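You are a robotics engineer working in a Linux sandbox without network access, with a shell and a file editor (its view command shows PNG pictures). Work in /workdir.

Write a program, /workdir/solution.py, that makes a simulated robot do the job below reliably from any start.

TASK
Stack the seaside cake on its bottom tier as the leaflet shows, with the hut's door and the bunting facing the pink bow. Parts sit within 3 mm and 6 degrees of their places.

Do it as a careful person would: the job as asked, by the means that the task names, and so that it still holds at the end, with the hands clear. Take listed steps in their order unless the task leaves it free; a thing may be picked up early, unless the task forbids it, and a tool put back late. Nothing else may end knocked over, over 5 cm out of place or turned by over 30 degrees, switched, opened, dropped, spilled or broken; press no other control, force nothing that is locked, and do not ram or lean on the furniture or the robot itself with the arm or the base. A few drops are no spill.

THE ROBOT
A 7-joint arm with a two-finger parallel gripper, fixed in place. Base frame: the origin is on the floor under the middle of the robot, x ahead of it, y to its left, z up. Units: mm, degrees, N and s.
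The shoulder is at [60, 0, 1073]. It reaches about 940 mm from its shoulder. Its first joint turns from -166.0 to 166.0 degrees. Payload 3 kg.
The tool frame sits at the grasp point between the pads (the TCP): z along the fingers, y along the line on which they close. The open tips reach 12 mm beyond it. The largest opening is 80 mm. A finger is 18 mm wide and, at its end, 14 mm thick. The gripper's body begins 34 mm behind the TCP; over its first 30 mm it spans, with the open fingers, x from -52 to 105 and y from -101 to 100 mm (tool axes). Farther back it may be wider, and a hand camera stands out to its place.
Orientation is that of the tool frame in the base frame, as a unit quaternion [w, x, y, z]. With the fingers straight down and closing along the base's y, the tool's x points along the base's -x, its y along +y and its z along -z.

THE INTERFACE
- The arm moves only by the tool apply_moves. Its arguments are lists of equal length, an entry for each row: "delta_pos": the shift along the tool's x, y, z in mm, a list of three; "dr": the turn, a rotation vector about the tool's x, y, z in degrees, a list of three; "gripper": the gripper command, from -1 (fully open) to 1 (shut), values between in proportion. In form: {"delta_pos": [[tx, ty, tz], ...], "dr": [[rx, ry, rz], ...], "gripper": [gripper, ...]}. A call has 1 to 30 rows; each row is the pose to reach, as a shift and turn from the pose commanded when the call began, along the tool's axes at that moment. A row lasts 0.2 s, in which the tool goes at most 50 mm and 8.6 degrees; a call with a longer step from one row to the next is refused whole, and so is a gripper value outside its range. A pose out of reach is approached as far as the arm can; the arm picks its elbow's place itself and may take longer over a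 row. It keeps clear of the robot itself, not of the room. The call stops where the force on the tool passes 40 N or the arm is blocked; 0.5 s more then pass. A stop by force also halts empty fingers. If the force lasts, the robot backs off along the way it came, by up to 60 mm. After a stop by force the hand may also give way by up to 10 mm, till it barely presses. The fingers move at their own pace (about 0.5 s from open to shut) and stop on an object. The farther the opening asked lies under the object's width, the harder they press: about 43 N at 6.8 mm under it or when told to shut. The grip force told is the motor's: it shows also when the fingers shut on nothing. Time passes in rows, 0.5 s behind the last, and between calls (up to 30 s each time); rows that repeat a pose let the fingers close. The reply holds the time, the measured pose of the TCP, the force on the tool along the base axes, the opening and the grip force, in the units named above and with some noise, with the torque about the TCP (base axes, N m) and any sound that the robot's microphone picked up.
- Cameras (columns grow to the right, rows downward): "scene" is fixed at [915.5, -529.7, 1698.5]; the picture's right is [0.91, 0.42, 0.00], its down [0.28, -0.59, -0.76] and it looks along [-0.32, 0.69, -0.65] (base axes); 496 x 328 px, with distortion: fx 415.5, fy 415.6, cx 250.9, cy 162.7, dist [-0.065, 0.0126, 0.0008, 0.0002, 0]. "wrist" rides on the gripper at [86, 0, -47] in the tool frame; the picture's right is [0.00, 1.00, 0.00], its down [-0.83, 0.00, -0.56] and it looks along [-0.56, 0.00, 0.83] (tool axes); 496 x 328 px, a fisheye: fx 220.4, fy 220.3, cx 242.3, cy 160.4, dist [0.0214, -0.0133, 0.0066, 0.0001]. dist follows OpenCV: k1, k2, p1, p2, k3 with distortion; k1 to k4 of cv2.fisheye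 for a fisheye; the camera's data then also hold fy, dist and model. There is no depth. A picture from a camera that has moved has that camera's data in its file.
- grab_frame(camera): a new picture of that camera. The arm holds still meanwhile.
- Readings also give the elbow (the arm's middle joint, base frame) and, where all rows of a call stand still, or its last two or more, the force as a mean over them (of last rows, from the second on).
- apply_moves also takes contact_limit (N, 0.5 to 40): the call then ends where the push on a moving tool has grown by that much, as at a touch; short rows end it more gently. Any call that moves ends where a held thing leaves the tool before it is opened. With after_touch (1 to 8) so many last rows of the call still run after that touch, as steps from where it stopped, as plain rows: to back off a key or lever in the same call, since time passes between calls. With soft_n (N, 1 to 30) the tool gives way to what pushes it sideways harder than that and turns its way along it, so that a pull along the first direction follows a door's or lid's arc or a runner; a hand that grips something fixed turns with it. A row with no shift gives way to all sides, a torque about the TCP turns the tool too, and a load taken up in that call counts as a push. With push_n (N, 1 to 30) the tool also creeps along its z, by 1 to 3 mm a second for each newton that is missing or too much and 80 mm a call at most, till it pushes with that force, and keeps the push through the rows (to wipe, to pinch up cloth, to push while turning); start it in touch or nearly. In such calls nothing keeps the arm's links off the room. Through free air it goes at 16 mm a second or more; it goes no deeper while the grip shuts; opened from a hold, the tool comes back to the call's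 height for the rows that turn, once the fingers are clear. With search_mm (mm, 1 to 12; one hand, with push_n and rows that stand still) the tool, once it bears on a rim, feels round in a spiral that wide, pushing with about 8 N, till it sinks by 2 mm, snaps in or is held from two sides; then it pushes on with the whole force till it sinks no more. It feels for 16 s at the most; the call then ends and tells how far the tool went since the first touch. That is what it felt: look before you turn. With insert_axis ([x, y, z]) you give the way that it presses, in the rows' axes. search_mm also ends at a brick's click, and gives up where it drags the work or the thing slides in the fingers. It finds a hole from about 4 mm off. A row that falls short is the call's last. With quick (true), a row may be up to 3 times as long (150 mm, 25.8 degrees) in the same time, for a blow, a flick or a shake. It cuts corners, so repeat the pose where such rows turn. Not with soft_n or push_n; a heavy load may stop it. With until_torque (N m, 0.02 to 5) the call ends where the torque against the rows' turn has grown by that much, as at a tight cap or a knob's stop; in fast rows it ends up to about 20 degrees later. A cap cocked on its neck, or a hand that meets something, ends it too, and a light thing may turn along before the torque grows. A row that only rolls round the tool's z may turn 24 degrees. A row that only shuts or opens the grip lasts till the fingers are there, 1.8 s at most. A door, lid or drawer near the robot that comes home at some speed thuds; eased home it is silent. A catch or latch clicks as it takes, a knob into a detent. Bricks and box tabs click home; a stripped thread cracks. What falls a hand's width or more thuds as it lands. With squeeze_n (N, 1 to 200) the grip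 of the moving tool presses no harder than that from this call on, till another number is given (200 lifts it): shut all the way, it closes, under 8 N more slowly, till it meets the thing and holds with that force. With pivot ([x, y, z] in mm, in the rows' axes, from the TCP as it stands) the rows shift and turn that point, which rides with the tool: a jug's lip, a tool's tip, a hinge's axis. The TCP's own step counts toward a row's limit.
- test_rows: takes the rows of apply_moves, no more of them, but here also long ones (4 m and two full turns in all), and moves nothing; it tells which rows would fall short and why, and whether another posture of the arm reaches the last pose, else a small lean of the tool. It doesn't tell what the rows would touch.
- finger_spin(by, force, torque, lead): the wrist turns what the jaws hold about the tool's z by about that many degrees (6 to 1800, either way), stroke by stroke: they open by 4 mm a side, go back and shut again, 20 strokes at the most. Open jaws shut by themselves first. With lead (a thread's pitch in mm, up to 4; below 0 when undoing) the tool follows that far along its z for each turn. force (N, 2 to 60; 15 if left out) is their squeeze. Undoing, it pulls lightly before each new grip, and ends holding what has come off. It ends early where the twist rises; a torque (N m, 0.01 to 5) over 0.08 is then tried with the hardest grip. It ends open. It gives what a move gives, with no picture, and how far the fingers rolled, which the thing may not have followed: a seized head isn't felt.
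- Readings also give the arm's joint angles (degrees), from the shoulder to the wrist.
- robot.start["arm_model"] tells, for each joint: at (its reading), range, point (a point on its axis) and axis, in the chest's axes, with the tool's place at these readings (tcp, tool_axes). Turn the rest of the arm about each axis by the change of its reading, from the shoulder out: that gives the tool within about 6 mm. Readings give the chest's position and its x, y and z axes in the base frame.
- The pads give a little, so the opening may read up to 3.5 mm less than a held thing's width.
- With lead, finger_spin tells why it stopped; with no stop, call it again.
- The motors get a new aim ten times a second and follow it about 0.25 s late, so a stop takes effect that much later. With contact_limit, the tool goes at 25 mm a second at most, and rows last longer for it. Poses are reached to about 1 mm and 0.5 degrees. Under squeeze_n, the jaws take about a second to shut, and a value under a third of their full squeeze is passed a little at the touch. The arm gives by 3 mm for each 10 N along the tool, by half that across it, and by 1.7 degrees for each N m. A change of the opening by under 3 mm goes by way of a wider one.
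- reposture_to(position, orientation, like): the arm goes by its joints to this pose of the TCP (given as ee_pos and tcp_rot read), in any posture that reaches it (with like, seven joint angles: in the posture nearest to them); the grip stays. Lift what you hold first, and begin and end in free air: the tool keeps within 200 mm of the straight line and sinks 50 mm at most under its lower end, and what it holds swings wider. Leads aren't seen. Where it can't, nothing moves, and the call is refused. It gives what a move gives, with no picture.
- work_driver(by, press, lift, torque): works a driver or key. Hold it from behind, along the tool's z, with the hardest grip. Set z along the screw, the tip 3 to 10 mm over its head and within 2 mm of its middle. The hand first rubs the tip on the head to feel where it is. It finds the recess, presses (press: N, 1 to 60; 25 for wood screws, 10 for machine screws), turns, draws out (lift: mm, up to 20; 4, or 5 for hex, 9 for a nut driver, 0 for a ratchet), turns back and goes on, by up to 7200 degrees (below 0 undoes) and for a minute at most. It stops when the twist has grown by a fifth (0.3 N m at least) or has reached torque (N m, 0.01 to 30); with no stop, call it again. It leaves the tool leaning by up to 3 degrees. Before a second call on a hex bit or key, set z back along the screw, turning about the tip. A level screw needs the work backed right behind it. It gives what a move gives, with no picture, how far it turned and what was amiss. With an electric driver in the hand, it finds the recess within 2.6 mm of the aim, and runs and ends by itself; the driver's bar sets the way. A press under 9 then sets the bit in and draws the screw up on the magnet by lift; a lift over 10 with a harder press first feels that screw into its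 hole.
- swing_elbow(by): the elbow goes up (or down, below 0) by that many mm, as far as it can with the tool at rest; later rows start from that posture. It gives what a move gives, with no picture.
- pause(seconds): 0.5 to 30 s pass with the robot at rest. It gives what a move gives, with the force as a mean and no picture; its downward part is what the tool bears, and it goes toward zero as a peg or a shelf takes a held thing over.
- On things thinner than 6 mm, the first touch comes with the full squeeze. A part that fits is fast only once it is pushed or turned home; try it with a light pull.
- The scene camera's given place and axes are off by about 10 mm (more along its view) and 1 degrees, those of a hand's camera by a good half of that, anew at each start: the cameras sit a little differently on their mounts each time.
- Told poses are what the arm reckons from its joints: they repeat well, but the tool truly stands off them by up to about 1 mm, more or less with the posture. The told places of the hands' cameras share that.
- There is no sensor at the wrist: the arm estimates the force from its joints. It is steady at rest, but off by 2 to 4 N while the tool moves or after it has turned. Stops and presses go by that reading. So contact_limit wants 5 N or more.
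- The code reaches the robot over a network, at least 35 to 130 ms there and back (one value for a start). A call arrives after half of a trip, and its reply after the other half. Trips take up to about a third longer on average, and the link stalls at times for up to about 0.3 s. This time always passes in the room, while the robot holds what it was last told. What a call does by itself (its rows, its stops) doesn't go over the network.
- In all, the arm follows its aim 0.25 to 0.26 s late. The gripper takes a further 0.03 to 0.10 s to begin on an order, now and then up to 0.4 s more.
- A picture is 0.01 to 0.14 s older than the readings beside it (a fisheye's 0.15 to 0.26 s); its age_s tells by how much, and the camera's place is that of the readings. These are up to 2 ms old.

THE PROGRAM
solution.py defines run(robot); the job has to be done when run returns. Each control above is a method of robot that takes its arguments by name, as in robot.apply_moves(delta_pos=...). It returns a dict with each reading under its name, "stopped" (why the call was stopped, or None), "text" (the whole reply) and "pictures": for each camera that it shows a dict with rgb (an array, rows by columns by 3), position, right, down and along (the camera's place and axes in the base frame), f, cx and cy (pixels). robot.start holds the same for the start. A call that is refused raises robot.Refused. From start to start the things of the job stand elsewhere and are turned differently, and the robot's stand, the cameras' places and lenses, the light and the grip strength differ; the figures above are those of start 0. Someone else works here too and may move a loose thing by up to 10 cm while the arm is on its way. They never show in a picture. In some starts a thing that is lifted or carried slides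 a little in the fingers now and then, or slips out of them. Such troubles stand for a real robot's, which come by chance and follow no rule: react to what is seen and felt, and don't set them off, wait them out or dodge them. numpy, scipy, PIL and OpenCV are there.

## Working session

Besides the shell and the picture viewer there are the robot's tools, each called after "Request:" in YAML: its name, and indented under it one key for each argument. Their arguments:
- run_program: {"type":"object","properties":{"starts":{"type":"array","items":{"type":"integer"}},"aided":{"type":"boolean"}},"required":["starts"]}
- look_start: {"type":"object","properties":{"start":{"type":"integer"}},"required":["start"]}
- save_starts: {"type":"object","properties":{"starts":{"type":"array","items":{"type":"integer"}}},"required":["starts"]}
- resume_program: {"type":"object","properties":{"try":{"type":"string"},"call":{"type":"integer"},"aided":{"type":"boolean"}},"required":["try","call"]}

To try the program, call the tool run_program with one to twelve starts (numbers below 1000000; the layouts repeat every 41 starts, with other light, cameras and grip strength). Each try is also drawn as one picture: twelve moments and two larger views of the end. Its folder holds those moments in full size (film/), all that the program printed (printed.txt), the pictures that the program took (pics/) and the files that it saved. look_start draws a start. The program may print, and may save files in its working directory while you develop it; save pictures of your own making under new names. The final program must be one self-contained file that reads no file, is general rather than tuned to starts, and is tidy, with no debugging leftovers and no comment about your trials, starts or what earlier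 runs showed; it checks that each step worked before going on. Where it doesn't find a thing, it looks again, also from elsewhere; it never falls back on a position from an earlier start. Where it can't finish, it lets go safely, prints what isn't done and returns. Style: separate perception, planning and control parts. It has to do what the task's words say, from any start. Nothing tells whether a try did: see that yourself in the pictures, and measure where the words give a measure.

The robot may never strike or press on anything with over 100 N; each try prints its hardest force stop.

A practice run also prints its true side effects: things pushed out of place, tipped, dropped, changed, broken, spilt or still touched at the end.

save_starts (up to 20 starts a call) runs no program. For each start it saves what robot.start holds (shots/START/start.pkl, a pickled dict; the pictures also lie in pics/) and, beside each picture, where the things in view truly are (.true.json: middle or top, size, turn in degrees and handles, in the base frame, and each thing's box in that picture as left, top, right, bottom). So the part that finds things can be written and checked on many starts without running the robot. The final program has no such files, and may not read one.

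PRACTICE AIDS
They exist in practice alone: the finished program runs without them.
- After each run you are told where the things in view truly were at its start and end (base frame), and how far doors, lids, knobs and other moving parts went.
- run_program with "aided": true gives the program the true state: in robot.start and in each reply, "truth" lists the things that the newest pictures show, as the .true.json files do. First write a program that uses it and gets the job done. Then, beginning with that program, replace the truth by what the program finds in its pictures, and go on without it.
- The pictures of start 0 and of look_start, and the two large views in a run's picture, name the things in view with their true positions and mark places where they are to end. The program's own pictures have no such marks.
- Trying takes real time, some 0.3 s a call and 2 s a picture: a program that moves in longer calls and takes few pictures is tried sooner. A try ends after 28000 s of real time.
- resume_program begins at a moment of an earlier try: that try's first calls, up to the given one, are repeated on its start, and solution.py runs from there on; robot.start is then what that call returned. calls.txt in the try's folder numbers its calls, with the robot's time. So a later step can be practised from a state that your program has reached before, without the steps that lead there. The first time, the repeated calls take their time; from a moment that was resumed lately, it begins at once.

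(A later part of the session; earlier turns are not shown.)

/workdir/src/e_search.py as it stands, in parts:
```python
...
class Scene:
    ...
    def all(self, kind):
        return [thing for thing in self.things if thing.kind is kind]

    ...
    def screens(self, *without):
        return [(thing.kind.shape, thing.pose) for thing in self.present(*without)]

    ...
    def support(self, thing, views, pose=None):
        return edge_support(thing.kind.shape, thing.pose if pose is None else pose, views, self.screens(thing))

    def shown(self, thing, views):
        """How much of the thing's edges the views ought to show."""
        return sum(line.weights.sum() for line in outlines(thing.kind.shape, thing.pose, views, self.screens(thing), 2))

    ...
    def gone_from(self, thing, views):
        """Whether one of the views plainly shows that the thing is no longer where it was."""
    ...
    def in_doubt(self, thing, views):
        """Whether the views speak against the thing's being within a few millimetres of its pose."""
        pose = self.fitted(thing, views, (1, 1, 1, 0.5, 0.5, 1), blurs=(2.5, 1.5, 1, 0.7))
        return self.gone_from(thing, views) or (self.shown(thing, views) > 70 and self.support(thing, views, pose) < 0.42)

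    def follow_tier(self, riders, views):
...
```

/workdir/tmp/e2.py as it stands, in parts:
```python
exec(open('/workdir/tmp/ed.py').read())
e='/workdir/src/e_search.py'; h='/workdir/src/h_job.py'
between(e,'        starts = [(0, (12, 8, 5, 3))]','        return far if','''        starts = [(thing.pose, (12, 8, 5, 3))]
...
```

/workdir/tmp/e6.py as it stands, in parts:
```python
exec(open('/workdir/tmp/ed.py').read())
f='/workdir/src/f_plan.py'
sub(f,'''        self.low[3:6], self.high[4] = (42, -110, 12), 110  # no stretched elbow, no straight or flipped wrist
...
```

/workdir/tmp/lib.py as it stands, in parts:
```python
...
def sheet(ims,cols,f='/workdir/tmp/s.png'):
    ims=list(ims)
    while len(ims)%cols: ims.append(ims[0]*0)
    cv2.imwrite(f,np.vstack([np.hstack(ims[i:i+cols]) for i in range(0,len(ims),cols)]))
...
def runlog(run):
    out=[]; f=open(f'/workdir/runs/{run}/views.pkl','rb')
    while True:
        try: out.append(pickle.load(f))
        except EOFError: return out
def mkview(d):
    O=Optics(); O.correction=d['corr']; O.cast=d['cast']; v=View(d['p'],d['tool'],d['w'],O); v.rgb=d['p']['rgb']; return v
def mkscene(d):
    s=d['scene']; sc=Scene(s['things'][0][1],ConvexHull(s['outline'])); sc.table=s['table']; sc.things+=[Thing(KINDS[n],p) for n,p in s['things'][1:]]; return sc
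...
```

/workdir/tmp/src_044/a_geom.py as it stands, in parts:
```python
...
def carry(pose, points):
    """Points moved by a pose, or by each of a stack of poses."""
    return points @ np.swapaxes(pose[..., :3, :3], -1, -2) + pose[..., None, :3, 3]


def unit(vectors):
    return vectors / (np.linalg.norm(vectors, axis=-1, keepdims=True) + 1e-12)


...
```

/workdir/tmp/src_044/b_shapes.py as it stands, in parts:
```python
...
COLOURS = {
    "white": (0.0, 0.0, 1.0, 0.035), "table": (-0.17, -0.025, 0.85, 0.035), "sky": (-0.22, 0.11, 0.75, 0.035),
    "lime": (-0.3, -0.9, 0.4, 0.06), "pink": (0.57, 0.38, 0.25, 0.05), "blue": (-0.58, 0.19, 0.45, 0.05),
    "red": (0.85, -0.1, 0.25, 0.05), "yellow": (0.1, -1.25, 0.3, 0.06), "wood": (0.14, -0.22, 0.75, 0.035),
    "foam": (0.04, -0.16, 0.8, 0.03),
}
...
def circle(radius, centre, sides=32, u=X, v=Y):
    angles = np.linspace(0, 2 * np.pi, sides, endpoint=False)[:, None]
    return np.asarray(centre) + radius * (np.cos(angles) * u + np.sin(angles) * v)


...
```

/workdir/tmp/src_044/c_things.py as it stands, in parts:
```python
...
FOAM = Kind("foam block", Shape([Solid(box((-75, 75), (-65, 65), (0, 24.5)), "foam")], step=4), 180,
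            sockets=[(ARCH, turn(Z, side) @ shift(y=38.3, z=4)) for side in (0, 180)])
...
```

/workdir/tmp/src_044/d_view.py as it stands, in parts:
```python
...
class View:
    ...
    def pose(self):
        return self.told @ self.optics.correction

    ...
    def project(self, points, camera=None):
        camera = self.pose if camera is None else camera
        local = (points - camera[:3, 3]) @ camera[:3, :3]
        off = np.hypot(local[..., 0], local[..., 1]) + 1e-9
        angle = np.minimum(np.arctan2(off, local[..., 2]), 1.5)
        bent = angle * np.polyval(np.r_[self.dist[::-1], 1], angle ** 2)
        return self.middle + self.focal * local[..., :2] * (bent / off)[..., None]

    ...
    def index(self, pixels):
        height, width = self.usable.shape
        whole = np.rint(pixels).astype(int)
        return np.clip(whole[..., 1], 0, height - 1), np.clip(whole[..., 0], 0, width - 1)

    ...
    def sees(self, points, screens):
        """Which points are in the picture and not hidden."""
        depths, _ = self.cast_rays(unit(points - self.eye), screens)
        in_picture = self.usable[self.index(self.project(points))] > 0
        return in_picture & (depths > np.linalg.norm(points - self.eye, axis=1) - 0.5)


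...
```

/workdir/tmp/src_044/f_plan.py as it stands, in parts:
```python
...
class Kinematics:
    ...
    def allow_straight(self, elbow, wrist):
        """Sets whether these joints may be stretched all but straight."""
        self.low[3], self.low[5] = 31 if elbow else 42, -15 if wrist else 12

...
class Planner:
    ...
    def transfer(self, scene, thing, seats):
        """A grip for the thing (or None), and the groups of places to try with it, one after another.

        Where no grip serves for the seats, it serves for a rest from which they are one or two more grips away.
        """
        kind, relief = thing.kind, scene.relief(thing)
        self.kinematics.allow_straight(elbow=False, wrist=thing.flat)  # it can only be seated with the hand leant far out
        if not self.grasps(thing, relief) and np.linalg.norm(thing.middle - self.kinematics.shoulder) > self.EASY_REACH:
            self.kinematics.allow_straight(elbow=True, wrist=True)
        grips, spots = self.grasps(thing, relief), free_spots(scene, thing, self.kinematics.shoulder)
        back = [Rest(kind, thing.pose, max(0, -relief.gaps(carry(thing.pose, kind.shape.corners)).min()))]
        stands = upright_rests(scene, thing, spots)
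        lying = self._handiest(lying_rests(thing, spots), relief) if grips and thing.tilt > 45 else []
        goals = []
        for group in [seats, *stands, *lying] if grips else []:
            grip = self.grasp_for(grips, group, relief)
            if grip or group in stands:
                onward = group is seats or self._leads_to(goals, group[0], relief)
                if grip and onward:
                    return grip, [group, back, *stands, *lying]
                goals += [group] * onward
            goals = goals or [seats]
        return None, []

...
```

```bash
cd /workdir && python3 - <<'E'
import re
p='src/e_search.py'; s=open(p).read()
old='''        return self.gone_from(thing, views) or (self.shown(thing, views) > 70 and self.support(thing, views, pose) < 0.42)
'''
new='''        misfit = self.shown(thing, views) > 70 and self.support(thing, views, pose) < 0.42
        return misfit or self.gone_from(thing, views)
'''
assert old in s; open(p,'w').write(s.replace(old,new))
p='src/f_plan.py'; s=open(p).read()
old='''        self.kinematics.allow_straight(elbow=False, wrist=thing.flat)  # it can only be seated with the hand leant far out
'''
new='''        self.kinematics.allow_straight(elbow=False, wrist=thing.flat)  # a flat part needs the hand leant far out
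'''
assert old in s; open(p,'w').write(s.replace(old,new))
E
./mk.sh; awk 'length>120{print FILENAME": "FNR": "length}' src/*.py; cat tmp/dbg.py; cat tmp/fin.py; cat tmp/tr.sh; ls runs | tail -3
```

```text
2103 /workdir/solution.py


# ---- development logging (not part of the final file)
import pickle, time, os, traceback
np.set_printoptions(suppress=True, linewidth=200)
LOG = open('trace.txt', 'w', buffering=1); NV = [0]; T0 = time.time(); B = [None]
def say(*a): print('%6.1f' % (B[0].arm.reading['t'] if B[0] else 0), *a, file=LOG)
def show(T): return 'None' if T is None else 'p%s y%.1f t%.1f' % (T[:3, 3].round(1), heading(T[:3, 0]), angle_between(T[:3, 2], Z))
def _wrap(cls, name, after=None, before=None):
    old = getattr(cls, name)
    def new(self, *a, **k):
        pre = before(self, *a, **k) if before else None; t0 = time.time()
        r = old(self, *a, **k)
        if after: after(self, r, pre, time.time() - t0, *a, **k)
        return r
    setattr(cls, name, new)
KNOWN = {'stops so far','stopped','text','t','ee_pos','tcp_rot','contact_force','ft_torque','gripper_width','gripper_force','joint angles','elbow','chest position','chest axes','pictures','truth','mean force',"joints allow a turn about the tool's z of",'arm_model'}
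def _follow(self, r, pre, dt, poses, **k):
    l = self.reading; extra = {a: b for a, b in l.items() if a not in KNOWN and not a.startswith('stopped in')}
    if (l['stopped'] and 'as much as was asked' not in l['stopped']) or extra: say('   follow', l['stopped'] and l['stopped'][:70], extra, l['ee_pos'], 'w', l['gripper_width'])
_wrap(Arm, 'follow', _follow)
def _picture(self):
    r = self.robot.grab_frame(camera='wrist'); self.truth = r.get('truth'); self.last = r['pictures']['wrist']; return self.last
Arm.picture = _picture
def _snap(self, v, pre, dt):
    v.n = NV[0]; NV[0] += 1
    st = None if self.scene is None else dict(table=self.scene.table, outline=self.scene.outline.points[self.scene.outline.vertices], things=[(t.kind.name, t.pose) for t in self.scene.things])
    with open('views.pkl', 'ab') as f: pickle.dump(dict(p=self.arm.last, tool=v.tool, w=v.opening, corr=self.optics.correction, cast=self.optics.cast, scene=st, held=self.held and self.scene.things.index(self.held), truth=self.arm.truth, t=self.arm.reading['t']), f)
_wrap(Pilot, 'snap', _snap)
def _err(thing):
    tr = [t for t in (B[0].arm.truth or []) if t['name'] == thing.kind.name]
    if not tr or thing.pose is None: return ''
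    t = min(tr, key=lambda t: np.linalg.norm(thing.middle - t['centre']))
    return 'ERR %s y%.0f t%d' % ((thing.middle - t['centre']).round(1), wrap(heading(thing.pose[:3, 0]) - t['yaw'], thing.kind.period), t['tilt'])
_wrap(Scene, 'locate', lambda s, r, p, dt, th, vs: say('locate', th.kind.name, [v.n for v in vs], r, show(th.pose), r and '%.2f' % s.support(th, vs), _err(th), '%.1fs' % dt))
_wrap(Pilot, 'gauge', lambda s, r, p, dt, vs: say('gauge', show(r), difference(np.eye(4), s.optics.correction).round(2), s.optics.cast.round(2)))
_wrap(Planner, 'transfer', lambda s, r, p, dt, sc, th, seats: say('transfer', th.kind.name, r[0] and (round(r[0].cost, 1), r[0].width, 'lean %.0f/%.0f' % (angle_between((th.pose @ r[0].pose)[:3, 2], -Z), angle_between(r[0].pose[:3, 2], -Z)), 'seat' if r[1][0][0].base else show(r[1][0][0].pose)), '%.1fs' % dt))
_wrap(Planner, 'rake', lambda s, r, p, dt, sc, th: say('rake', th.kind.name, r and (show(r[0]), r[1].round()), '%.1fs' % dt))
_wrap(Builder, 'pick', lambda s, r, p, dt, th, g: say('picked', th.kind.name, 'v', NV[0] - 1, 'w', s.arm.opening))
def _sight(s, r, pre, dt, seat):
    th = s.pilot.held; v = s.pilot.lastview
    say('sight', v.n, 'hand', difference(np.eye(4), s.pilot.in_hand @ inverse(pre[0])).round(1), '%.2f' % s.scene.support(th, [v]), *(('base', difference(pre[1], seat.base.pose).round(1)[[0, 1, 2, 5]], '%.2f' % s.scene.support(seat.base, [v])) if seat.base else ()), 'w', s.arm.opening, _err(th))
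_wrap(Pilot, 'snap', lambda s, v, p, dt: setattr(s, 'lastview', v))
_wrap(Builder, 'sight', _sight, lambda s, seat: (s.pilot.in_hand, seat.base and seat.base.pose))
_wrap(Arm, 'press', lambda s, r, p, dt, d, f: say('press', round(d, 1), f, r, 'went %.1f' % (p[2, 3] - s.pose[2, 3]), 'side', (s.pose - p)[:2, 3].round(1), s.reading['contact_force']), lambda s, d, f: s.pose)
_wrap(Builder, 'confirm', lambda s, r, p, dt, th, seat, e: say('released', th.kind.name, 'v', NV[0] - 1, difference(seat.pose, th.pose).round(1), '%.2f' % s.scene.support(th, [s.pilot.lastview]), _err(th)))
_wrap(Scene, 'gone_from', lambda s, r, p, dt, th, vs: r and say('GONE', th.kind.name, [v.n for v in vs], _err(th)))
_wrap(Scene, 'in_doubt', lambda s, r, p, dt, th, vs: r and say('DOUBT', th.kind.name, [v.n for v in vs], _err(th)))
_wrap(Builder, 'place', lambda s, r, p, dt, seats: (r and seats[0].base) or say('place', bool(seats[0].base), r))
def _sb(self, *a): Exception.__init__(self, *a); say('SETBACK', *a, 'v', NV[0] - 1)
Setback.__init__ = _sb
_wrap(Builder, '__init__', lambda s, r, p, dt, robot: B.__setitem__(0, s))
_wrap(Arm, 'take_posture', lambda s, r, p, dt, T, j: (not r or np.abs(s.joints - j).max() > 15) and say('posture', r, j.round(), s.joints.round(), s.reading['stopped']))
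import sys; AA=sys.argv[1:]
exec(open('/workdir/tmp/lib.py').read())
rows=[]
for run in sorted(glob.glob('/workdir/runs/'+AA[0])):
    if 'stacked' not in open(run+'/printed.txt').read(): continue
    run=run.split('/')[-1]; L=runlog(run); T={}
    for d in L[-3:]:
        for t in d['truth'] or []: T[t['name']]=t
    if not all(k in T for k in ('bunting arch','top tier','bottom tier','separator plate')): continue
    c=lambda k: np.array(T[k]['centre'][:2]); R=turn(Z,T['bottom tier']['yaw'])[:2,:2]
    print(run[4:],'plate',((c('separator plate')-c('bottom tier'))@R).round(1),'top',((c('top tier')-c('bottom tier'))@R).round(1),'arch',((c('bunting arch')-c('bottom tier'))@R).round(1),'%.1f'%np.linalg.norm(c('bunting arch')-c('bottom tier')),'on top %.1f'%np.linalg.norm(c('bunting arch')-c('top tier')),'tilt',T['bunting arch']['tilt'],'yaw',wrap(T['bunting arch']['yaw']-T['bottom tier']['yaw'],180))
#!/bin/bash
# trace without the routine lines, from the first trouble on
awk '/SETBACK|GONE|DOUBT|rake|follow|False/ {on=1} on' /workdir/runs/$1/trace.txt | grep -v -E "^ *[0-9.]+ (sight|press|gauge|picked|released)" | grep -v "'seat')" | sed 's/np.float64//' | cut -c1-${3:-160} | head -${2:-30}
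045_start372
046_start360
047_start360
```

Request:
run_program:
  starts: [373,374,375,376,377,378,379,380,383,384,385,386]
  aided: true

```text
start 373: the program ran to its end; ended at 881 s after 518 calls; force stops 0; side effects: none; picture: runs/048_start373/film.png
truly, at the start (base frame, mm): bottom tier middle [517.0, 326.0, 780.0], turned 160.0 degrees; cake pillar middle [273.0, 453.0, 801.0], turned -45.0 degrees; cake pillar middle [318.0, 407.0, 801.0], turned -45.0 degrees; cake pillar middle [318.0, 498.0, 801.0], turned -45.0 degrees; cake pillar middle [363.0, 453.0, 801.0], turned -45.0 degrees; separator plate middle [340.0, 644.0, 763.0], turned -148.0 degrees; top tier middle [796.0, 205.0, 796.0], turned -50.0 degrees; beach hut middle [732.0, 435.0, 775.0], turned -21.0 degrees; beach ball middle [805.0, 335.0, 762.0], turned 152.0 degrees; bunting arch middle [694.0, 149.0, 799.0], turned -45.0 degrees
truly, at the end (base frame, mm): bottom tier middle [516.0, 326.0, 780.0], turned 160.0 degrees; cake pillar middle [565.0, 348.0, 839.0], turned -155.0 degrees; cake pillar middle [468.0, 303.0, 839.0], turned 179.0 degrees; cake pillar middle [539.0, 277.0, 839.0], turned -170.0 degrees; separator plate middle [517.0, 326.0, 911.0], turned 160.0 degrees; top tier middle [517.0, 326.0, 957.0], turned 160.0 degrees; beach hut middle [516.0, 326.0, 839.0], turned 160.0 degrees; beach ball middle [452.0, 350.0, 824.0], turned 115.0 degrees; bunting arch middle [517.0, 328.0, 997.0], turned 160.0 degrees
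Setback: the beach hut isn't where it was.
Setback: the arm didn't arrive: stopped in row 9: the held thing left the tool; the commanded pose is now the measured one.
Setback: the beach hut slipped out of the fingers.
The cake is stacked.

start 374: the program ran to its end; ended at 658 s after 405 calls; force stops 0; side effects: none; picture: runs/048_start374/film.png
truly, at the start (base frame, mm): bottom tier middle [541.0, 343.0, 780.0], turned -99.0 degrees; cake pillar middle [413.0, 577.0, 801.0], turned -90.0 degrees; cake pillar middle [413.0, 513.0, 801.0], turned -90.0 degrees; cake pillar middle [477.0, 577.0, 801.0], turned -90.0 degrees; cake pillar middle [477.0, 513.0, 801.0], turned -90.0 degrees; separator plate middle [597.0, 603.0, 763.0], turned 170.0 degrees; top tier middle [681.0, 129.0, 796.0], turned -34.0 degrees; beach hut middle [364.0, 389.0, 775.0], turned 133.0 degrees; beach ball middle [574.0, 186.0, 762.0], turned 98.0 degrees; bunting arch middle [496.0, 65.0, 799.0], turned -90.0 degrees
truly, at the end (base frame, mm): bottom tier middle [540.0, 342.0, 780.0], turned -100.0 degrees; cake pillar middle [510.0, 386.0, 839.0], turned 171.0 degrees; cake pillar middle [584.0, 373.0, 839.0], turned -174.0 degrees; cake pillar middle [496.0, 311.0, 839.0], turned -154.0 degrees; cake pillar middle [571.0, 299.0, 839.0], turned 169.0 degrees; separator plate middle [540.0, 342.0, 911.0], turned -100.0 degrees; top tier middle [540.0, 342.0, 957.0], turned 80.0 degrees; beach hut middle [541.0, 343.0, 839.0], turned -100.0 degrees; beach ball middle [529.0, 274.0, 824.0], turned 81.0 degrees; bunting arch middle [541.0, 341.0, 998.0], turned -100.0 degrees
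Setback: the separator plate isn't where it was.
The cake is stacked.

start 375: the program ran to its end; ended at 637 s after 397 calls; force stops 0; side effects: none; picture: runs/048_start375/film.png
truly, at the start (base frame, mm): bottom tier middle [335.0, 441.0, 780.0], turned -144.0 degrees; cake pillar middle [96.0, 559.0, 801.0], turned -45.0 degrees; cake pillar middle [141.0, 513.0, 801.0], turned -45.0 degrees; cake pillar middle [141.0, 604.0, 801.0], turned -45.0 degrees; cake pillar middle [186.0, 559.0, 801.0], turned -45.0 degrees; separator plate middle [238.0, 728.0, 763.0], turned -113.0 degrees; top tier middle [578.0, 530.0, 796.0], turned -62.0 degrees; beach hut middle [670.0, 275.0, 775.0], turned -40.0 degrees; beach ball middle [546.0, 123.0, 762.0], turned -120.0 degrees; bunting arch middle [517.0, 256.0, 799.0], turned -45.0 degrees
truly, at the end (base frame, mm): bottom tier middle [334.0, 440.0, 780.0], turned -144.0 degrees; cake pillar middle [387.0, 432.0, 839.0], turned -145.0 degrees; cake pillar middle [342.0, 493.0, 839.0], turned -142.0 degrees; cake pillar middle [326.0, 387.0, 839.0], turned 7.0 degrees; cake pillar middle [281.0, 448.0, 839.0], turned -148.0 degrees; separator plate middle [334.0, 441.0, 911.0], turned -144.0 degrees; top tier middle [335.0, 441.0, 957.0], turned 36.0 degrees; beach hut middle [334.0, 440.0, 839.0], turned -144.0 degrees; beach ball middle [278.0, 399.0, 824.0], turned 96.0 degrees; bunting arch middle [336.0, 440.0, 998.0], turned -144.0 degrees
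The cake is stacked.

start 376: the program ran to its end; ended at 644 s after 395 calls; force stops 0; side effects: none; picture: runs/048_start376/film.png
truly, at the start (base frame, mm): bottom tier middle [610.0, 169.0, 780.0], turned -149.0 degrees; cake pillar middle [308.0, 276.0, 801.0], turned -45.0 degrees; cake pillar middle [354.0, 231.0, 801.0], turned -45.0 degrees; cake pillar middle [354.0, 321.0, 801.0], turned -45.0 degrees; cake pillar middle [399.0, 276.0, 801.0], turned -45.0 degrees; separator plate middle [472.0, 412.0, 763.0], turned 62.0 degrees; top tier middle [866.0, 69.0, 796.0], turned 113.0 degrees; beach hut middle [853.0, -155.0, 775.0], turned 153.0 degrees; beach ball middle [810.0, -194.0, 750.0], turned -123.0 degrees; bunting arch middle [729.0, -27.0, 799.0], turned -45.0 degrees
truly, at the end (base frame, mm): bottom tier middle [608.0, 168.0, 780.0], turned -149.0 degrees; cake pillar middle [660.0, 155.0, 839.0], turned 33.0 degrees; cake pillar middle [595.0, 116.0, 839.0], turned 29.0 degrees; cake pillar middle [555.0, 180.0, 839.0], turned 34.0 degrees; separator plate middle [608.0, 167.0, 911.0], turned -59.0 degrees; top tier middle [608.0, 168.0, 957.0], turned -149.0 degrees; beach hut middle [608.0, 168.0, 839.0], turned -149.0 degrees; beach ball middle [549.0, 132.0, 824.0], turned -180.0 degrees; bunting arch middle [609.0, 167.0, 998.0], turned -149.0 degrees
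The cake is stacked.

start 377: the program ran to its end; ended at 727 s after 446 calls; force stops 0; side effects: none; picture: runs/048_start377/film.png
truly, at the start (base frame, mm): bottom tier middle [503.0, 261.0, 780.0], turned -133.0 degrees; cake pillar middle [237.0, 417.0, 801.0], turned -45.0 degrees; cake pillar middle [283.0, 372.0, 801.0], turned -45.0 degrees; cake pillar middle [283.0, 463.0, 801.0], turned -45.0 degrees; cake pillar middle [328.0, 417.0, 801.0], turned -45.0 degrees; separator plate middle [432.0, 520.0, 763.0], turned -106.0 degrees; top tier middle [731.0, 331.0, 796.0], turned 134.0 degrees; beach hut middle [707.0, 21.0, 775.0], turned 24.0 degrees; beach ball middle [522.0, 21.0, 762.0], turned 171.0 degrees; bunting arch middle [658.0, 114.0, 799.0], turned -45.0 degrees
truly, at the end (base frame, mm): bottom tier middle [502.0, 261.0, 780.0], turned -133.0 degrees; cake pillar middle [501.0, 314.0, 839.0], turned -36.0 degrees; cake pillar middle [448.0, 259.0, 839.0], turned 31.0 degrees; cake pillar middle [504.0, 207.0, 839.0], turned -43.0 degrees; separator plate middle [502.0, 261.0, 911.0], turned 137.0 degrees; top tier middle [502.0, 261.0, 957.0], turned -133.0 degrees; beach hut middle [502.0, 261.0, 839.0], turned -133.0 degrees; beach ball middle [455.0, 211.0, 824.0], turned 76.0 degrees; bunting arch middle [503.0, 260.0, 997.0], turned -133.0 degrees
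Setback: the separator plate slipped out of the fingers.
The bunting arch seems to have left its place.
The cake is stacked.

start 378: the program ran to its end; ended at 632 s after 415 calls; force stops 0; side effects: none; picture: runs/048_start378/film.png
truly, at the start (base frame, mm): bottom tier middle [564.0, 377.0, 780.0], turned 159.0 degrees; cake pillar middle [273.0, 453.0, 801.0], turned -45.0 degrees; cake pillar middle [318.0, 407.0, 801.0], turned -45.0 degrees; cake pillar middle [318.0, 498.0, 801.0], turned -45.0 degrees; cake pillar middle [363.0, 453.0, 801.0], turned -45.0 degrees; separator plate middle [411.0, 647.0, 763.0], turned 24.0 degrees; top tier middle [894.0, 283.0, 796.0], turned 68.0 degrees; beach hut middle [470.0, 204.0, 775.0], turned 102.0 degrees; beach ball middle [791.0, 45.0, 762.0], turned 59.0 degrees; bunting arch middle [694.0, 149.0, 799.0], turned -45.0 degrees
truly, at the end (base frame, mm): bottom tier middle [563.0, 377.0, 780.0], turned 159.0 degrees; cake pillar middle [612.0, 399.0, 839.0], turned -158.0 degrees; cake pillar middle [513.0, 355.0, 839.0], turned 174.0 degrees; cake pillar middle [585.0, 328.0, 839.0], turned 159.0 degrees; separator plate middle [563.0, 377.0, 911.0], turned 159.0 degrees; top tier middle [564.0, 376.0, 957.0], turned -21.0 degrees; beach hut middle [563.0, 377.0, 839.0], turned 160.0 degrees; beach ball middle [498.0, 401.0, 824.0], turned -111.0 degrees; bunting arch middle [565.0, 377.0, 998.0], turned 159.0 degrees
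Setback: the cake pillar slipped out of the fingers.
The cake is stacked.

start 379: the program ran to its end; ended at 697 s after 430 calls; force stops 0; side effects: none; picture: runs/048_start379/film.png
truly, at the start (base frame, mm): bottom tier middle [523.0, 207.0, 780.0], turned 137.0 degrees; cake pillar middle [273.0, 382.0, 801.0], turned -45.0 degrees; cake pillar middle [318.0, 337.0, 801.0], turned -45.0 degrees; cake pillar middle [318.0, 427.0, 801.0], turned -45.0 degrees; cake pillar middle [363.0, 382.0, 801.0], turned -45.0 degrees; separator plate middle [484.0, 459.0, 763.0], turned -40.0 degrees; top tier middle [811.0, 299.0, 796.0], turned -6.0 degrees; beach hut middle [643.0, 339.0, 775.0], turned -125.0 degrees; beach ball middle [856.0, 25.0, 762.0], turned -45.0 degrees; bunting arch middle [694.0, 79.0, 799.0], turned -45.0 degrees; leaflet middle [587.0, 660.0, 873.0], turned -48.0 degrees
truly, at the end (base frame, mm): bottom tier middle [522.0, 207.0, 780.0], turned 137.0 degrees; cake pillar middle [521.0, 260.0, 839.0], turned 165.0 degrees; cake pillar middle [468.0, 205.0, 839.0], turned -155.0 degrees; cake pillar middle [524.0, 153.0, 839.0], turned 46.0 degrees; separator plate middle [523.0, 206.0, 911.0], turned -133.0 degrees; top tier middle [523.0, 207.0, 957.0], turned 137.0 degrees; beach hut middle [523.0, 207.0, 839.0], turned 137.0 degrees; beach ball middle [472.0, 254.0, 824.0], turned -133.0 degrees; bunting arch middle [523.0, 207.0, 998.0], turned 137.0 degrees
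Setback: the top tier isn't where it was.
The cake is stacked.

start 380: the program ran to its end; ended at 667 s after 409 calls; force stops 0; side effects: none; picture: runs/048_start380/film.png
truly, at the start (base frame, mm): bottom tier middle [636.0, 285.0, 780.0], turned -48.0 degrees; cake pillar middle [379.0, 417.0, 801.0], turned -45.0 degrees; cake pillar middle [424.0, 372.0, 801.0], turned -45.0 degrees; cake pillar middle [424.0, 463.0, 801.0], turned -45.0 degrees; cake pillar middle [469.0, 417.0, 801.0], turned -45.0 degrees; separator plate middle [460.0, 603.0, 763.0], turned -72.0 degrees; top tier middle [910.0, 222.0, 796.0], turned 100.0 degrees; beach hut middle [666.0, 55.0, 775.0], turned 85.0 degrees; beach ball middle [761.0, -21.0, 762.0], turned 88.0 degrees; bunting arch middle [800.0, 114.0, 799.0], turned -45.0 degrees
truly, at the end (base frame, mm): bottom tier middle [636.0, 285.0, 780.0], turned -48.0 degrees; cake pillar middle [638.0, 338.0, 839.0], turned -50.0 degrees; cake pillar middle [582.0, 288.0, 839.0], turned 43.0 degrees; cake pillar middle [633.0, 231.0, 839.0], turned -47.0 degrees; separator plate middle [636.0, 284.0, 911.0], turned -48.0 degrees; top tier middle [635.0, 284.0, 957.0], turned 132.0 degrees; beach hut middle [636.0, 285.0, 839.0], turned -48.0 degrees; beach ball middle [682.0, 234.0, 824.0], turned 42.0 degrees; bunting arch middle [634.0, 283.0, 998.0], turned -48.0 degrees
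Setback: the cake pillar slipped out of the fingers.
The cake is stacked.

start 383: the program ran to its end; ended at 631 s after 393 calls; force stops 0; side effects: none; picture: runs/048_start383/film.png
truly, at the start (base frame, mm): bottom tier middle [194.0, 609.0, 780.0], turned -101.0 degrees; cake pillar middle [-77.0, 463.0, 801.0], turned 0.0 degrees; cake pillar middle [-13.0, 463.0, 801.0], turned 0.0 degrees; cake pillar middle [-77.0, 527.0, 801.0], turned 0.0 degrees; cake pillar middle [-13.0, 527.0, 801.0], turned 0.0 degrees; separator plate middle [-84.0, 662.0, 763.0], turned 115.0 degrees; top tier middle [403.0, 759.0, 796.0], turned 15.0 degrees; beach hut middle [469.0, 399.0, 775.0], turned 152.0 degrees; beach ball middle [635.0, 556.0, 753.0], turned -77.0 degrees; bunting arch middle [435.0, 546.0, 799.0], turned 0.0 degrees
truly, at the end (base frame, mm): bottom tier middle [194.0, 609.0, 780.0], turned -101.0 degrees; cake pillar middle [238.0, 639.0, 839.0], turned -100.0 degrees; cake pillar middle [150.0, 578.0, 839.0], turned -99.0 degrees; cake pillar middle [224.0, 564.0, 839.0], turned -98.0 degrees; separator plate middle [194.0, 609.0, 911.0], turned 169.0 degrees; top tier middle [194.0, 609.0, 957.0], turned -100.0 degrees; beach hut middle [194.0, 609.0, 839.0], turned -101.0 degrees; beach ball middle [181.0, 541.0, 824.0], turned -160.0 degrees; bunting arch middle [194.0, 608.0, 998.0], turned -100.0 degrees
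The cake is stacked.

start 384: the program ran to its end; ended at 337 s after 182 calls; force stops 0; side effects: none; picture: runs/048_start384/film.png
truly, at the start (base frame, mm): bottom tier middle [514.0, 364.0, 780.0], turned -31.0 degrees; cake pillar middle [238.0, 488.0, 801.0], turned -45.0 degrees; cake pillar middle [283.0, 443.0, 801.0], turned -45.0 degrees; cake pillar middle [283.0, 533.0, 801.0], turned -45.0 degrees; cake pillar middle [328.0, 488.0, 801.0], turned -45.0 degrees; separator plate middle [405.0, 623.0, 763.0], turned -17.0 degrees; top tier middle [796.0, 232.0, 796.0], turned 152.0 degrees; beach hut middle [540.0, 136.0, 775.0], turned 138.0 degrees; beach ball middle [747.0, 501.0, 762.0], turned 109.0 degrees; bunting arch middle [658.0, 185.0, 799.0], turned -45.0 degrees
truly, at the end (base frame, mm): bottom tier middle [514.0, 364.0, 780.0], turned -31.0 degrees; cake pillar middle [238.0, 488.0, 801.0], turned -45.0 degrees; cake pillar middle [283.0, 443.0, 801.0], turned -45.0 degrees; cake pillar middle [283.0, 533.0, 801.0], turned -45.0 degrees; cake pillar middle [328.0, 488.0, 801.0], turned -45.0 degrees; separator plate middle [405.0, 623.0, 763.0], turned -17.0 degrees; top tier middle [796.0, 232.0, 796.0], turned 152.0 degrees; beach hut middle [514.0, 364.0, 839.0], turned -31.0 degrees; beach ball middle [747.0, 501.0, 762.0], turned 109.0 degrees; bunting arch middle [658.0, 185.0, 799.0], turned -45.0 degrees
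Setback: the foam block isn't where it was.
Setback: the foam block isn't where it was.
Setback: the foam block isn't where it was.
Setback: the foam block isn't where it was.
Setback: the foam block isn't where it was.
Not done: beach ball, cake pillar, cake pillar, cake pillar, cake pillar, separator plate, top tier, bunting arch.

start 385: the program ran to its end; ended at 609 s after 378 calls; force stops 0; side effects: none; picture: runs/048_start385/film.png
truly, at the start (base frame, mm): bottom tier middle [458.0, 324.0, 780.0], turned 44.0 degrees; cake pillar middle [202.0, 453.0, 801.0], turned -45.0 degrees; cake pillar middle [247.0, 407.0, 801.0], turned -45.0 degrees; cake pillar middle [247.0, 498.0, 801.0], turned -45.0 degrees; cake pillar middle [293.0, 453.0, 801.0], turned -45.0 degrees; separator plate middle [355.0, 567.0, 763.0], turned -40.0 degrees; top tier middle [733.0, 284.0, 796.0], turned -149.0 degrees; beach hut middle [690.0, 6.0, 775.0], turned -37.0 degrees; beach ball middle [516.0, 178.0, 762.0], turned 82.0 degrees; bunting arch middle [623.0, 149.0, 799.0], turned -45.0 degrees
truly, at the end (base frame, mm): bottom tier middle [457.0, 323.0, 780.0], turned 44.0 degrees; cake pillar middle [458.0, 377.0, 839.0], turned 78.0 degrees; cake pillar middle [403.0, 324.0, 839.0], turned 43.0 degrees; cake pillar middle [456.0, 269.0, 839.0], turned 62.0 degrees; separator plate middle [458.0, 323.0, 911.0], turned -136.0 degrees; top tier middle [457.0, 323.0, 957.0], turned -135.0 degrees; beach hut middle [457.0, 324.0, 839.0], turned 44.0 degrees; beach ball middle [507.0, 371.0, 824.0], turned 134.0 degrees; bunting arch middle [458.0, 323.0, 998.0], turned 45.0 degrees
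The cake is stacked.

start 386: the program ran to its end; ended at 367 s after 195 calls; force stops 0; side effects: none; picture: runs/048_start386/film.png
truly, at the start (base frame, mm): bottom tier middle [528.0, 313.0, 780.0], turned -38.0 degrees; cake pillar middle [273.0, 382.0, 801.0], turned -45.0 degrees; cake pillar middle [318.0, 337.0, 801.0], turned -45.0 degrees; cake pillar middle [318.0, 427.0, 801.0], turned -45.0 degrees; cake pillar middle [363.0, 382.0, 801.0], turned -45.0 degrees; separator plate middle [383.0, 557.0, 763.0], turned 100.0 degrees; top tier middle [733.0, 217.0, 796.0], turned -126.0 degrees; beach hut middle [617.0, -24.0, 775.0], turned 80.0 degrees; beach ball middle [492.0, 106.0, 762.0], turned 127.0 degrees; bunting arch middle [694.0, 79.0, 799.0], turned -45.0 degrees
truly, at the end (base frame, mm): bottom tier middle [528.0, 312.0, 780.0], turned -38.0 degrees; cake pillar middle [273.0, 382.0, 801.0], turned -45.0 degrees; cake pillar middle [318.0, 337.0, 801.0], turned -45.0 degrees; cake pillar middle [318.0, 427.0, 801.0], turned -45.0 degrees; cake pillar middle [363.0, 382.0, 801.0], turned -45.0 degrees; separator plate middle [383.0, 557.0, 763.0], turned 100.0 degrees; top tier middle [733.0, 217.0, 796.0], turned -126.0 degrees; beach hut middle [528.0, 312.0, 839.0], turned -39.0 degrees; beach ball middle [492.0, 106.0, 762.0], turned 127.0 degrees; bunting arch middle [694.0, 79.0, 799.0], turned -45.0 degrees
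Setback: the foam block isn't where it was.
Setback: the foam block isn't where it was.
Setback: the foam block isn't where it was.
Setback: the foam block isn't where it was.
Setback: the foam block isn't where it was.
Not done: beach ball, cake pillar, cake pillar, cake pillar, cake pillar, separator plate, top tier, bunting arch.
```

```bash
cd /workdir && cut -c1-170 runs/048_start384/trace.txt | head -70; echo; grep -E "foam|GONE" runs/048_start386/trace.txt | cut -c1-170; cat tmp/lib.py
```

```text
  10.9 gauge p[517.3 362.9 740.2] y-31.3 t0.0 [  1.1    2.68 -13.54  -0.02   0.56  -0.19] [0.01 0.03]
  10.9 locate top tier [0, 1, 2] True p[797.9 228.1 740.2] y-26.3 t0.0 0.73 ERR [ 1.9 -3.9  0.2] y2 t0 20.0s
  10.9 locate foam block [0, 1, 2] True p[633.9 156.6 740.2] y134.5 t0.0 0.64  5.4s
  10.9 locate pillar block [0, 1, 2] True p[285.8 488.1 740.2] y-45.5 t0.0 0.68  4.3s
  10.9 locate cake pillar [0, 1, 2] True p[285.1 442.5 745. ] y-45.3 t0.1 0.73 ERR [ 2.1 -0.4  1.7] y-0 t0 4.7s
  10.9 locate cake pillar [0, 1, 2] True p[330.2 487.6 744.9] y-45.6 t0.3 0.71 ERR [ 2.4 -0.5  1.6] y-1 t0 6.5s
  10.9 locate cake pillar [0, 1, 2] True p[284.9 533.7 745.4] y-45.6 t0.6 0.67 ERR [2.3 0.3 2.1] y-1 t0 7.9s
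  10.9 locate cake pillar [0, 1, 2] True p[239.6 488.8 745. ] y-44.9 t0.3 0.67 ERR [1.8 0.6 1.7] y0 t0 8.9s
  10.9 locate separator plate [0, 1, 2] True p[409.2 622.7 740.2] y-84.3 t0.0 0.78 ERR [ 4.2 -0.3  0.7] y0 t0 19.1s
  10.9 locate leaflet [0, 1, 2] True p[533.8 838.  740.2] y-52.7 t0.0 0.72  6.5s
  10.9 locate bunting arch [0, 1, 2] True p[663.7 183.8 744.5] y-45.3 t2.9 0.66 ERR [ 3.5 -2.8  0. ] y-0 t2 9.6s
  10.9 locate beach hut [0, 1, 2] True p[540.5 134.6 740.2] y137.3 t0.0 0.75 ERR [ 0.5 -1.4  0.5] y-1 t0 11.8s
  10.9 locate beach ball [0, 1, 2] True p[753.3 500.3 740.2] y20.4 t0.0 0.70 ERR [ 6.3 -0.7  0.7] y1 t0 13.4s
  53.2 gauge p[514.  364.2 740.7] y-30.9 t0.0 [  2.42   0.58 -13.69  -0.14   0.78  -0.43] [0.01 0.03]
  72.5 locate beach hut [8, 9] True p[538.9 136.5 740.6] y138.0 t0.0 0.72 ERR [-1.1  0.5  0.9] y0 t0 8.9s
  72.5 transfer beach hut (np.float64(4.2), 32, 'lean 6/6', 'seat') 5.8s
  92.4 picked beach hut v 10 w 31.8
 102.3 sight 11 hand [-0.2  0.5 -0.4 -0.1 -2.1  0.1] 0.65 base [ 0.3 -0.1  0.   0. ] 0.91 w 31.8 ERR [ 0.3 -0.7  1.7] y0 t0
 105.1 sight 12 hand [ 0.4  0.2 -0.1  0.1 -0.4 -0.1] 0.64 base [ 0.1 -0.1  0.   0. ] 0.89 w 31.8 ERR [ 0.2 -0.4  1.2] y0 t2
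 117.2 press 24 12 False went 21.4 side [ 0.4 -0.7] [-1.3, -0.6, 6.5]
 121.6 released beach hut v 13 [ 0.1 -0.2 -0.  -0.   0.   0.3] 0.80 ERR [ 0.3 -0.4  1. ] y0 t0
 134.0 locate beach ball [14, 15] True p[746.5 501.3 740.7] y19.1 t0.0 0.69 ERR [-0.5  0.3  1.1] y0 t0 7.2s
 134.0 transfer beach ball (np.float64(4.2), 28, 'lean 18/18', 'seat') 9.9s
 149.5 GONE foam block [16] 
 149.5 locate foam block [16] False None False  1.3s
 149.5 SETBACK the foam block isn't where it was v 16
 165.5 locate foam block [17, 18] True p[631.7 159.7 740.7] y135.0 t0.0 0.80  3.3s
 178.6 locate beach ball [19, 20] True p[746.6 501.4 740.7] y19.3 t0.0 0.65 ERR [-0.4  0.4  1.1] y0 t0 4.5s
 178.6 transfer beach ball (np.float64(4.2), 28, 'lean 18/18', 'seat') 4.4s
 193.5 GONE foam block [21] 
 193.5 locate foam block [21] False None False  0.3s
 193.5 SETBACK the foam block isn't where it was v 21
 209.4 locate foam block [22, 23] True p[631.7 159.5 740.7] y135.0 t0.0 0.80  2.1s
 222.9 locate beach ball [24, 25] True p[746.6 501.3 740.7] y18.6 t0.0 0.66 ERR [-0.4  0.3  1.2] y-0 t0 7.1s
 222.9 transfer beach ball (np.float64(4.2), 28, 'lean 18/18', 'seat') 7.5s
 238.2 GONE foam block [26] 
 238.2 locate foam block [26] False None False  1.4s
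 238.2 SETBACK the foam block isn't where it was v 26
 254.6 locate foam block [27, 28] True p[631.7 159.5 740.7] y135.0 t0.0 0.80  1.6s
 267.9 locate beach ball [29, 30] True p[746.6 501.2 740.7] y18.8 t0.0 0.65 ERR [-0.4  0.2  1.1] y-0 t0 3.8s
 267.9 transfer beach ball (np.float64(4.2), 28, 'lean 18/18', 'seat') 7.6s
 283.0 GONE foam block [31] 
 283.0 locate foam block [31] False None False  1.4s
 283.0 SETBACK the foam block isn't where it was v 31
 299.1 locate foam block [32, 33] True p[631.9 159.7 740.7] y135.0 t0.0 0.79  2.9s
 312.6 locate beach ball [34, 35] True p[746.3 501.3 740.7] y19.5 t0.0 0.64 ERR [-0.7  0.3  1.2] y0 t0 7.0s
 312.6 transfer beach ball (np.float64(4.2), 28, 'lean 18/18', 'seat') 7.2s
 327.6 GONE foam block [36] 
 327.6 locate foam block [36] False None False  1.5s
 327.6 SETBACK the foam block isn't where it was v 36

  17.1 locate foam block [1, 2, 3] True p[332.3 394.9 741.8] y43.9 t0.0 0.44  5.7s
 157.8 locate foam block [1, 2, 3, 11, 12, 13, 14, 15] True p[667.5  53.2 740.6] y-45.1 t0.0 0.76  7.7s
 260.6 GONE foam block [22, 23] 
 260.6 locate foam block [22, 23] True p[667.8  52.4 740.6] y-45.2 t0.0 0.80  3.0s
 260.6 SETBACK the foam block isn't where it was v 23
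 292.6 GONE foam block [28] 
 292.6 locate foam block [28] True p[667.8  52.1 740.6] y134.8 t0.0 0.68  0.4s
 292.6 SETBACK the foam block isn't where it was v 28
 315.3 GONE foam block [31, 32] 
 315.3 locate foam block [31, 32] True p[667.7  52.4 740.6] y-45.2 t0.0 0.78  1.5s
 315.3 SETBACK the foam block isn't where it was v 32
 338.2 GONE foam block [35, 36] 
 338.2 locate foam block [35, 36] True p[667.8  52.4 740.6] y-45.2 t0.1 0.78  2.9s
 338.2 SETBACK the foam block isn't where it was v 36
 361.6 GONE foam block [39, 40] 
 361.6 locate foam block [39, 40] True p[667.6  52.7 740.6] y-45.1 t0.1 0.76  1.0s
 361.6 SETBACK the foam block isn't where it was v 40
import pickle,sys,time,glob,json
for f in sorted(glob.glob('/workdir/src/[a-z]_*.py')): exec(compile(open(f).read(),f,'exec'))
def Pose(r):
    q=r['tcp_rot']; T=shift(*r['ee_pos']); T[:3,:3]=Rotation.from_quat([*q[1:],q[0]]).as_matrix(); return T
def at(x,y,z,yaw): return shift(x,y,z)@turn(Z,yaw)
def show(T): return 'p %s yaw %.2f tilt %.2f'%(T[:3,3].round(2),heading(T[:3,0]),angle_between(T[:3,2],Z))
np.set_printoptions(suppress=True,linewidth=200)
def logviews(run,O,f='log.pkl'):
    out=[]
    for tag,p,T,w in pickle.load(open(f'/workdir/runs/{run}/{f}','rb')):
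        v=View(p,T,w,O); v.rgb=p['rgb']; v.tag=tag; out.append(v)
    return out
def overlay(v,items,size=400,pad=12,screens=(),box_=None,draw=True):
    ls=[Outline(s,p,v,screens,2) for s,p in items]; px=np.vstack([l.pixels for l in ls if len(l.points)] or [np.array([[0,0],[496,328.]])])
    lo,hi=px.min(0)-pad,px.max(0)+pad
    if box_ is not None: lo,hi=np.array(box_[:2]),np.array(box_[2:])
    c=(lo+hi)/2; k=size/(hi-lo).max()
    M=np.array([[-k,0,size/2+k*c[0]],[0,-k,size/2+k*c[1]]])
    im=cv2.warpAffine(v.rgb[:,:,::-1],M,(size,size),flags=cv2.INTER_CUBIC)
    for l in ls:
        if not len(l.points) or not draw: continue
        t=l.match(np.zeros(len(l.points)),0.8)[0]
        for q,g in zip(l.pixels@M[:,:2].T+M[:,2],t): cv2.circle(im,(int(q[0]*16),int(q[1]*16)),14,(255,0,0) if g>0.4 else (0,0,255),-1,cv2.LINE_AA,4)
    return im
def sheet(ims,cols,f='/workdir/tmp/s.png'):
    ims=list(ims)
    while len(ims)%cols: ims.append(ims[0]*0)
    cv2.imwrite(f,np.vstack([np.hstack(ims[i:i+cols]) for i in range(0,len(ims),cols)]))
_d=open('/workdir/tmp/dev.py').read(); exec(_d[_d.index('import inspect'):]); exec(open('/workdir/tmp/models.py').read())
def O24():
    O=Optics(); O.correction=nudge([6.77,2.42,12.6,.17,.35,-.42]); return O
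def picviews(run,O,names=None):
    out=[]; st=pickle.load(open('/workdir/shots/%d/start.pkl'%(int(run.split('start')[1])%41),'rb')); v=View(st['pictures']['wrist'],Pose(st),80,O); M=inverse(v.tool)@v.told
    for f in sorted(glob.glob(f'/workdir/runs/{run}/pics/*wrist.json')):
        p=json.load(open(f)); p['rgb']=cv2.imread(f[:-4]+'png')[:,:,::-1].copy(); v=View(p,np.eye(4),80,O); v.tool=v.told@inverse(M); v.rgb=p['rgb']; out.append(v)
    return out
def truth0(n):
    T={}
    for c in ('scene','wrist'):
        for t in json.load(open(f'/workdir/shots/{n%41}/pics/000_{c}.true.json'))['things']: T[(t['name'],tuple(t['centre']))]=t
    return list(T.values())
KINDS={k.name:k for k in (TIER,HUT,BALL,PILLAR,PLATE,TOP_TIER,ARCH)}
def truethings(tr,dz=0):
    out=[]
    for t in tr:
        if t['name'] in KINDS and t['tilt']<5:
            out.append(Thing(KINDS[t['name']],at(*t['centre'][:2],t['foot_top_z'][0]+dz,t['yaw'])))
    P=[t.pose for t in out if t.kind is PILLAR]; A=[t.pose for t in out if t.kind is ARCH][0]
    out.append(Thing(RACK,at(*np.mean([p[:2,3] for p in P],0),740+dz,heading(P[0][:3,0])))); out.append(Thing(FOAM,A@shift(y=-38.3,z=-4)))
    return out
KINDS.update({k.name:k for k in (FOAM,RACK,LEAFLET)})
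def runlog(run):
    out=[]; f=open(f'/workdir/runs/{run}/views.pkl','rb')
    while True:
        try: out.append(pickle.load(f))
        except EOFError: return out
def mkview(d):
    O=Optics(); O.correction=d['corr']; O.cast=d['cast']; v=View(d['p'],d['tool'],d['w'],O); v.rgb=d['p']['rgb']; return v
def mkscene(d):
    s=d['scene']; sc=Scene(s['things'][0][1],ConvexHull(s['outline'])); sc.table=s['table']; sc.things+=[Thing(KINDS[n],p) for n,p in s['things'][1:]]; return sc
def planner(n): return Planner(pickle.load(open(f'/workdir/shots/{n%41 if n%41<40 else 0}/start.pkl','rb')))
KINDS.update({'junk '+k.name:Kind('junk '+k.name,k.shape) for k in PARTS})
```

```bash
cd /workdir && cat > tmp/q1.py <<'E'
exec(open('/workdir/tmp/lib.py').read())
ims=[]
for run,ns in (('048_start384',[16,17]),('048_start386',[22,23,28,31])):
    L=runlog(run)
    for n in ns:
        d=L[n]; v=mkview(d); sc=mkscene(d); th=sc.all(FOAM)[0]
        if th.pose is None: th=mkscene(L[n-1]).all(FOAM)[0]
        shape=th.kind.shape
        points, colours = carry(th.pose, shape.skin[:150]), np.unique(shape.skin_colours)
        facing = np.sum(shape.skin_normals[:150] @ th.pose[:3, :3].T * unit(v.eye - points), axis=1) > 0.5
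        seen = facing & v.sees(points, sc.screens(th))
        idx=v.index(v.project(points[seen]))
        logs = v.colours()[idx]
        print(run,n,facing.sum(),seen.sum(),np.mean(logs[:, colours].max(1) > -1.2),'chroma',np.median(v.chroma[idx]-v.optics.cast,0).round(3),'tone',np.median(v.tones[idx],0).round(0),'rgb',np.median(v.rgb[idx],0),'support %.2f shown %.0f'%(sc.support(th,[v]),sc.shown(th,[v])), dict(zip(COLOURS,np.median(logs,0).round(1))))
        ims.append(v.rgb[:,:,::-1].copy())
        for q in v.project(points[seen]): cv2.circle(ims[-1],(int(q[0]),int(q[1])),1,(0,0,255),-1)
sheet(ims,3)
E
OMP_NUM_THREADS=1 python3 tmp/q1.py
```

```text
048_start384 16 11 7 0.0 chroma [-0.025  0.022] tone [161.  -2.   6.] rgb [156. 159. 167.] support 0.03 shown 62 {'white': np.float32(-0.2), 'table': np.float32(-2.1), 'sky': np.float32(-2.3), 'lime': np.float32(-2.7), 'pink': np.float32(-2.1), 'blue': np.float32(-2.5), 'red': np.float32(-2.5), 'yellow': np.float32(-2.7), 'wood': np.float32(-2.7), 'foam': np.float32(-2.6)}
048_start384 17 68 65 0.9384615384615385 chroma [ 0.025 -0.135] tone [213.   6. -15.] rgb [226. 217. 196.] support 0.83 shown 112 {'white': np.float32(-2.4), 'table': np.float32(-2.7), 'sky': np.float32(-2.8), 'lime': np.float32(-2.5), 'pink': np.float32(-2.6), 'blue': np.float32(-2.7), 'red': np.float32(-2.5), 'yellow': np.float32(-2.4), 'wood': np.float32(-1.7), 'foam': np.float32(-0.2)}
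048_start386 22 23 18 0.3888888888888889 chroma [ 0.    -0.021] tone [253.   0.  -4.] rgb [255. 255. 250.] support 0.77 shown 132 {'white': np.float32(-0.2), 'table': np.float32(-2.4), 'sky': np.float32(-2.6), 'lime': np.float32(-2.7), 'pink': np.float32(-2.2), 'blue': np.float32(-2.6), 'red': np.float32(-2.4), 'yellow': np.float32(-2.7), 'wood': np.float32(-2.6), 'foam': np.float32(-2.2)}
048_start386 23 40 36 0.25 chroma [ 0.   -0.03] tone [252.   0.  -5.] rgb [255.  255.  247.5] support 0.68 shown 168 {'white': np.float32(-0.2), 'table': np.float32(-2.4), 'sky': np.float32(-2.6), 'lime': np.float32(-2.6), 'pink': np.float32(-2.2), 'blue': np.float32(-2.6), 'red': np.float32(-2.4), 'yellow': np.float32(-2.6), 'wood': np.float32(-2.5), 'foam': np.float32(-2.1)}
048_start386 28 47 30 0.1 chroma [ 0.    -0.022] tone [253.   0.  -4.] rgb [255. 255. 249.] support 0.69 shown 131 {'white': np.float32(-0.2), 'table': np.float32(-2.4), 'sky': np.float32(-2.6), 'lime': np.float32(-2.7), 'pink': np.float32(-2.2), 'blue': np.float32(-2.6), 'red': np.float32(-2.4), 'yellow': np.float32(-2.7), 'wood': np.float32(-2.6), 'foam': np.float32(-2.2)}
048_start386 31 22 17 0.29411764705882354 chroma [ 0.   -0.01] tone [254.   0.  -1.] rgb [254. 254. 254.] support 0.76 shown 132 {'white': np.float32(-0.1), 'table': np.float32(-2.4), 'sky': np.float32(-2.6), 'lime': np.float32(-2.7), 'pink': np.float32(-2.2), 'blue': np.float32(-2.6), 'red': np.float32(-2.4), 'yellow': np.float32(-2.7), 'wood': np.float32(-2.6), 'foam': np.float32(-2.4)}
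```

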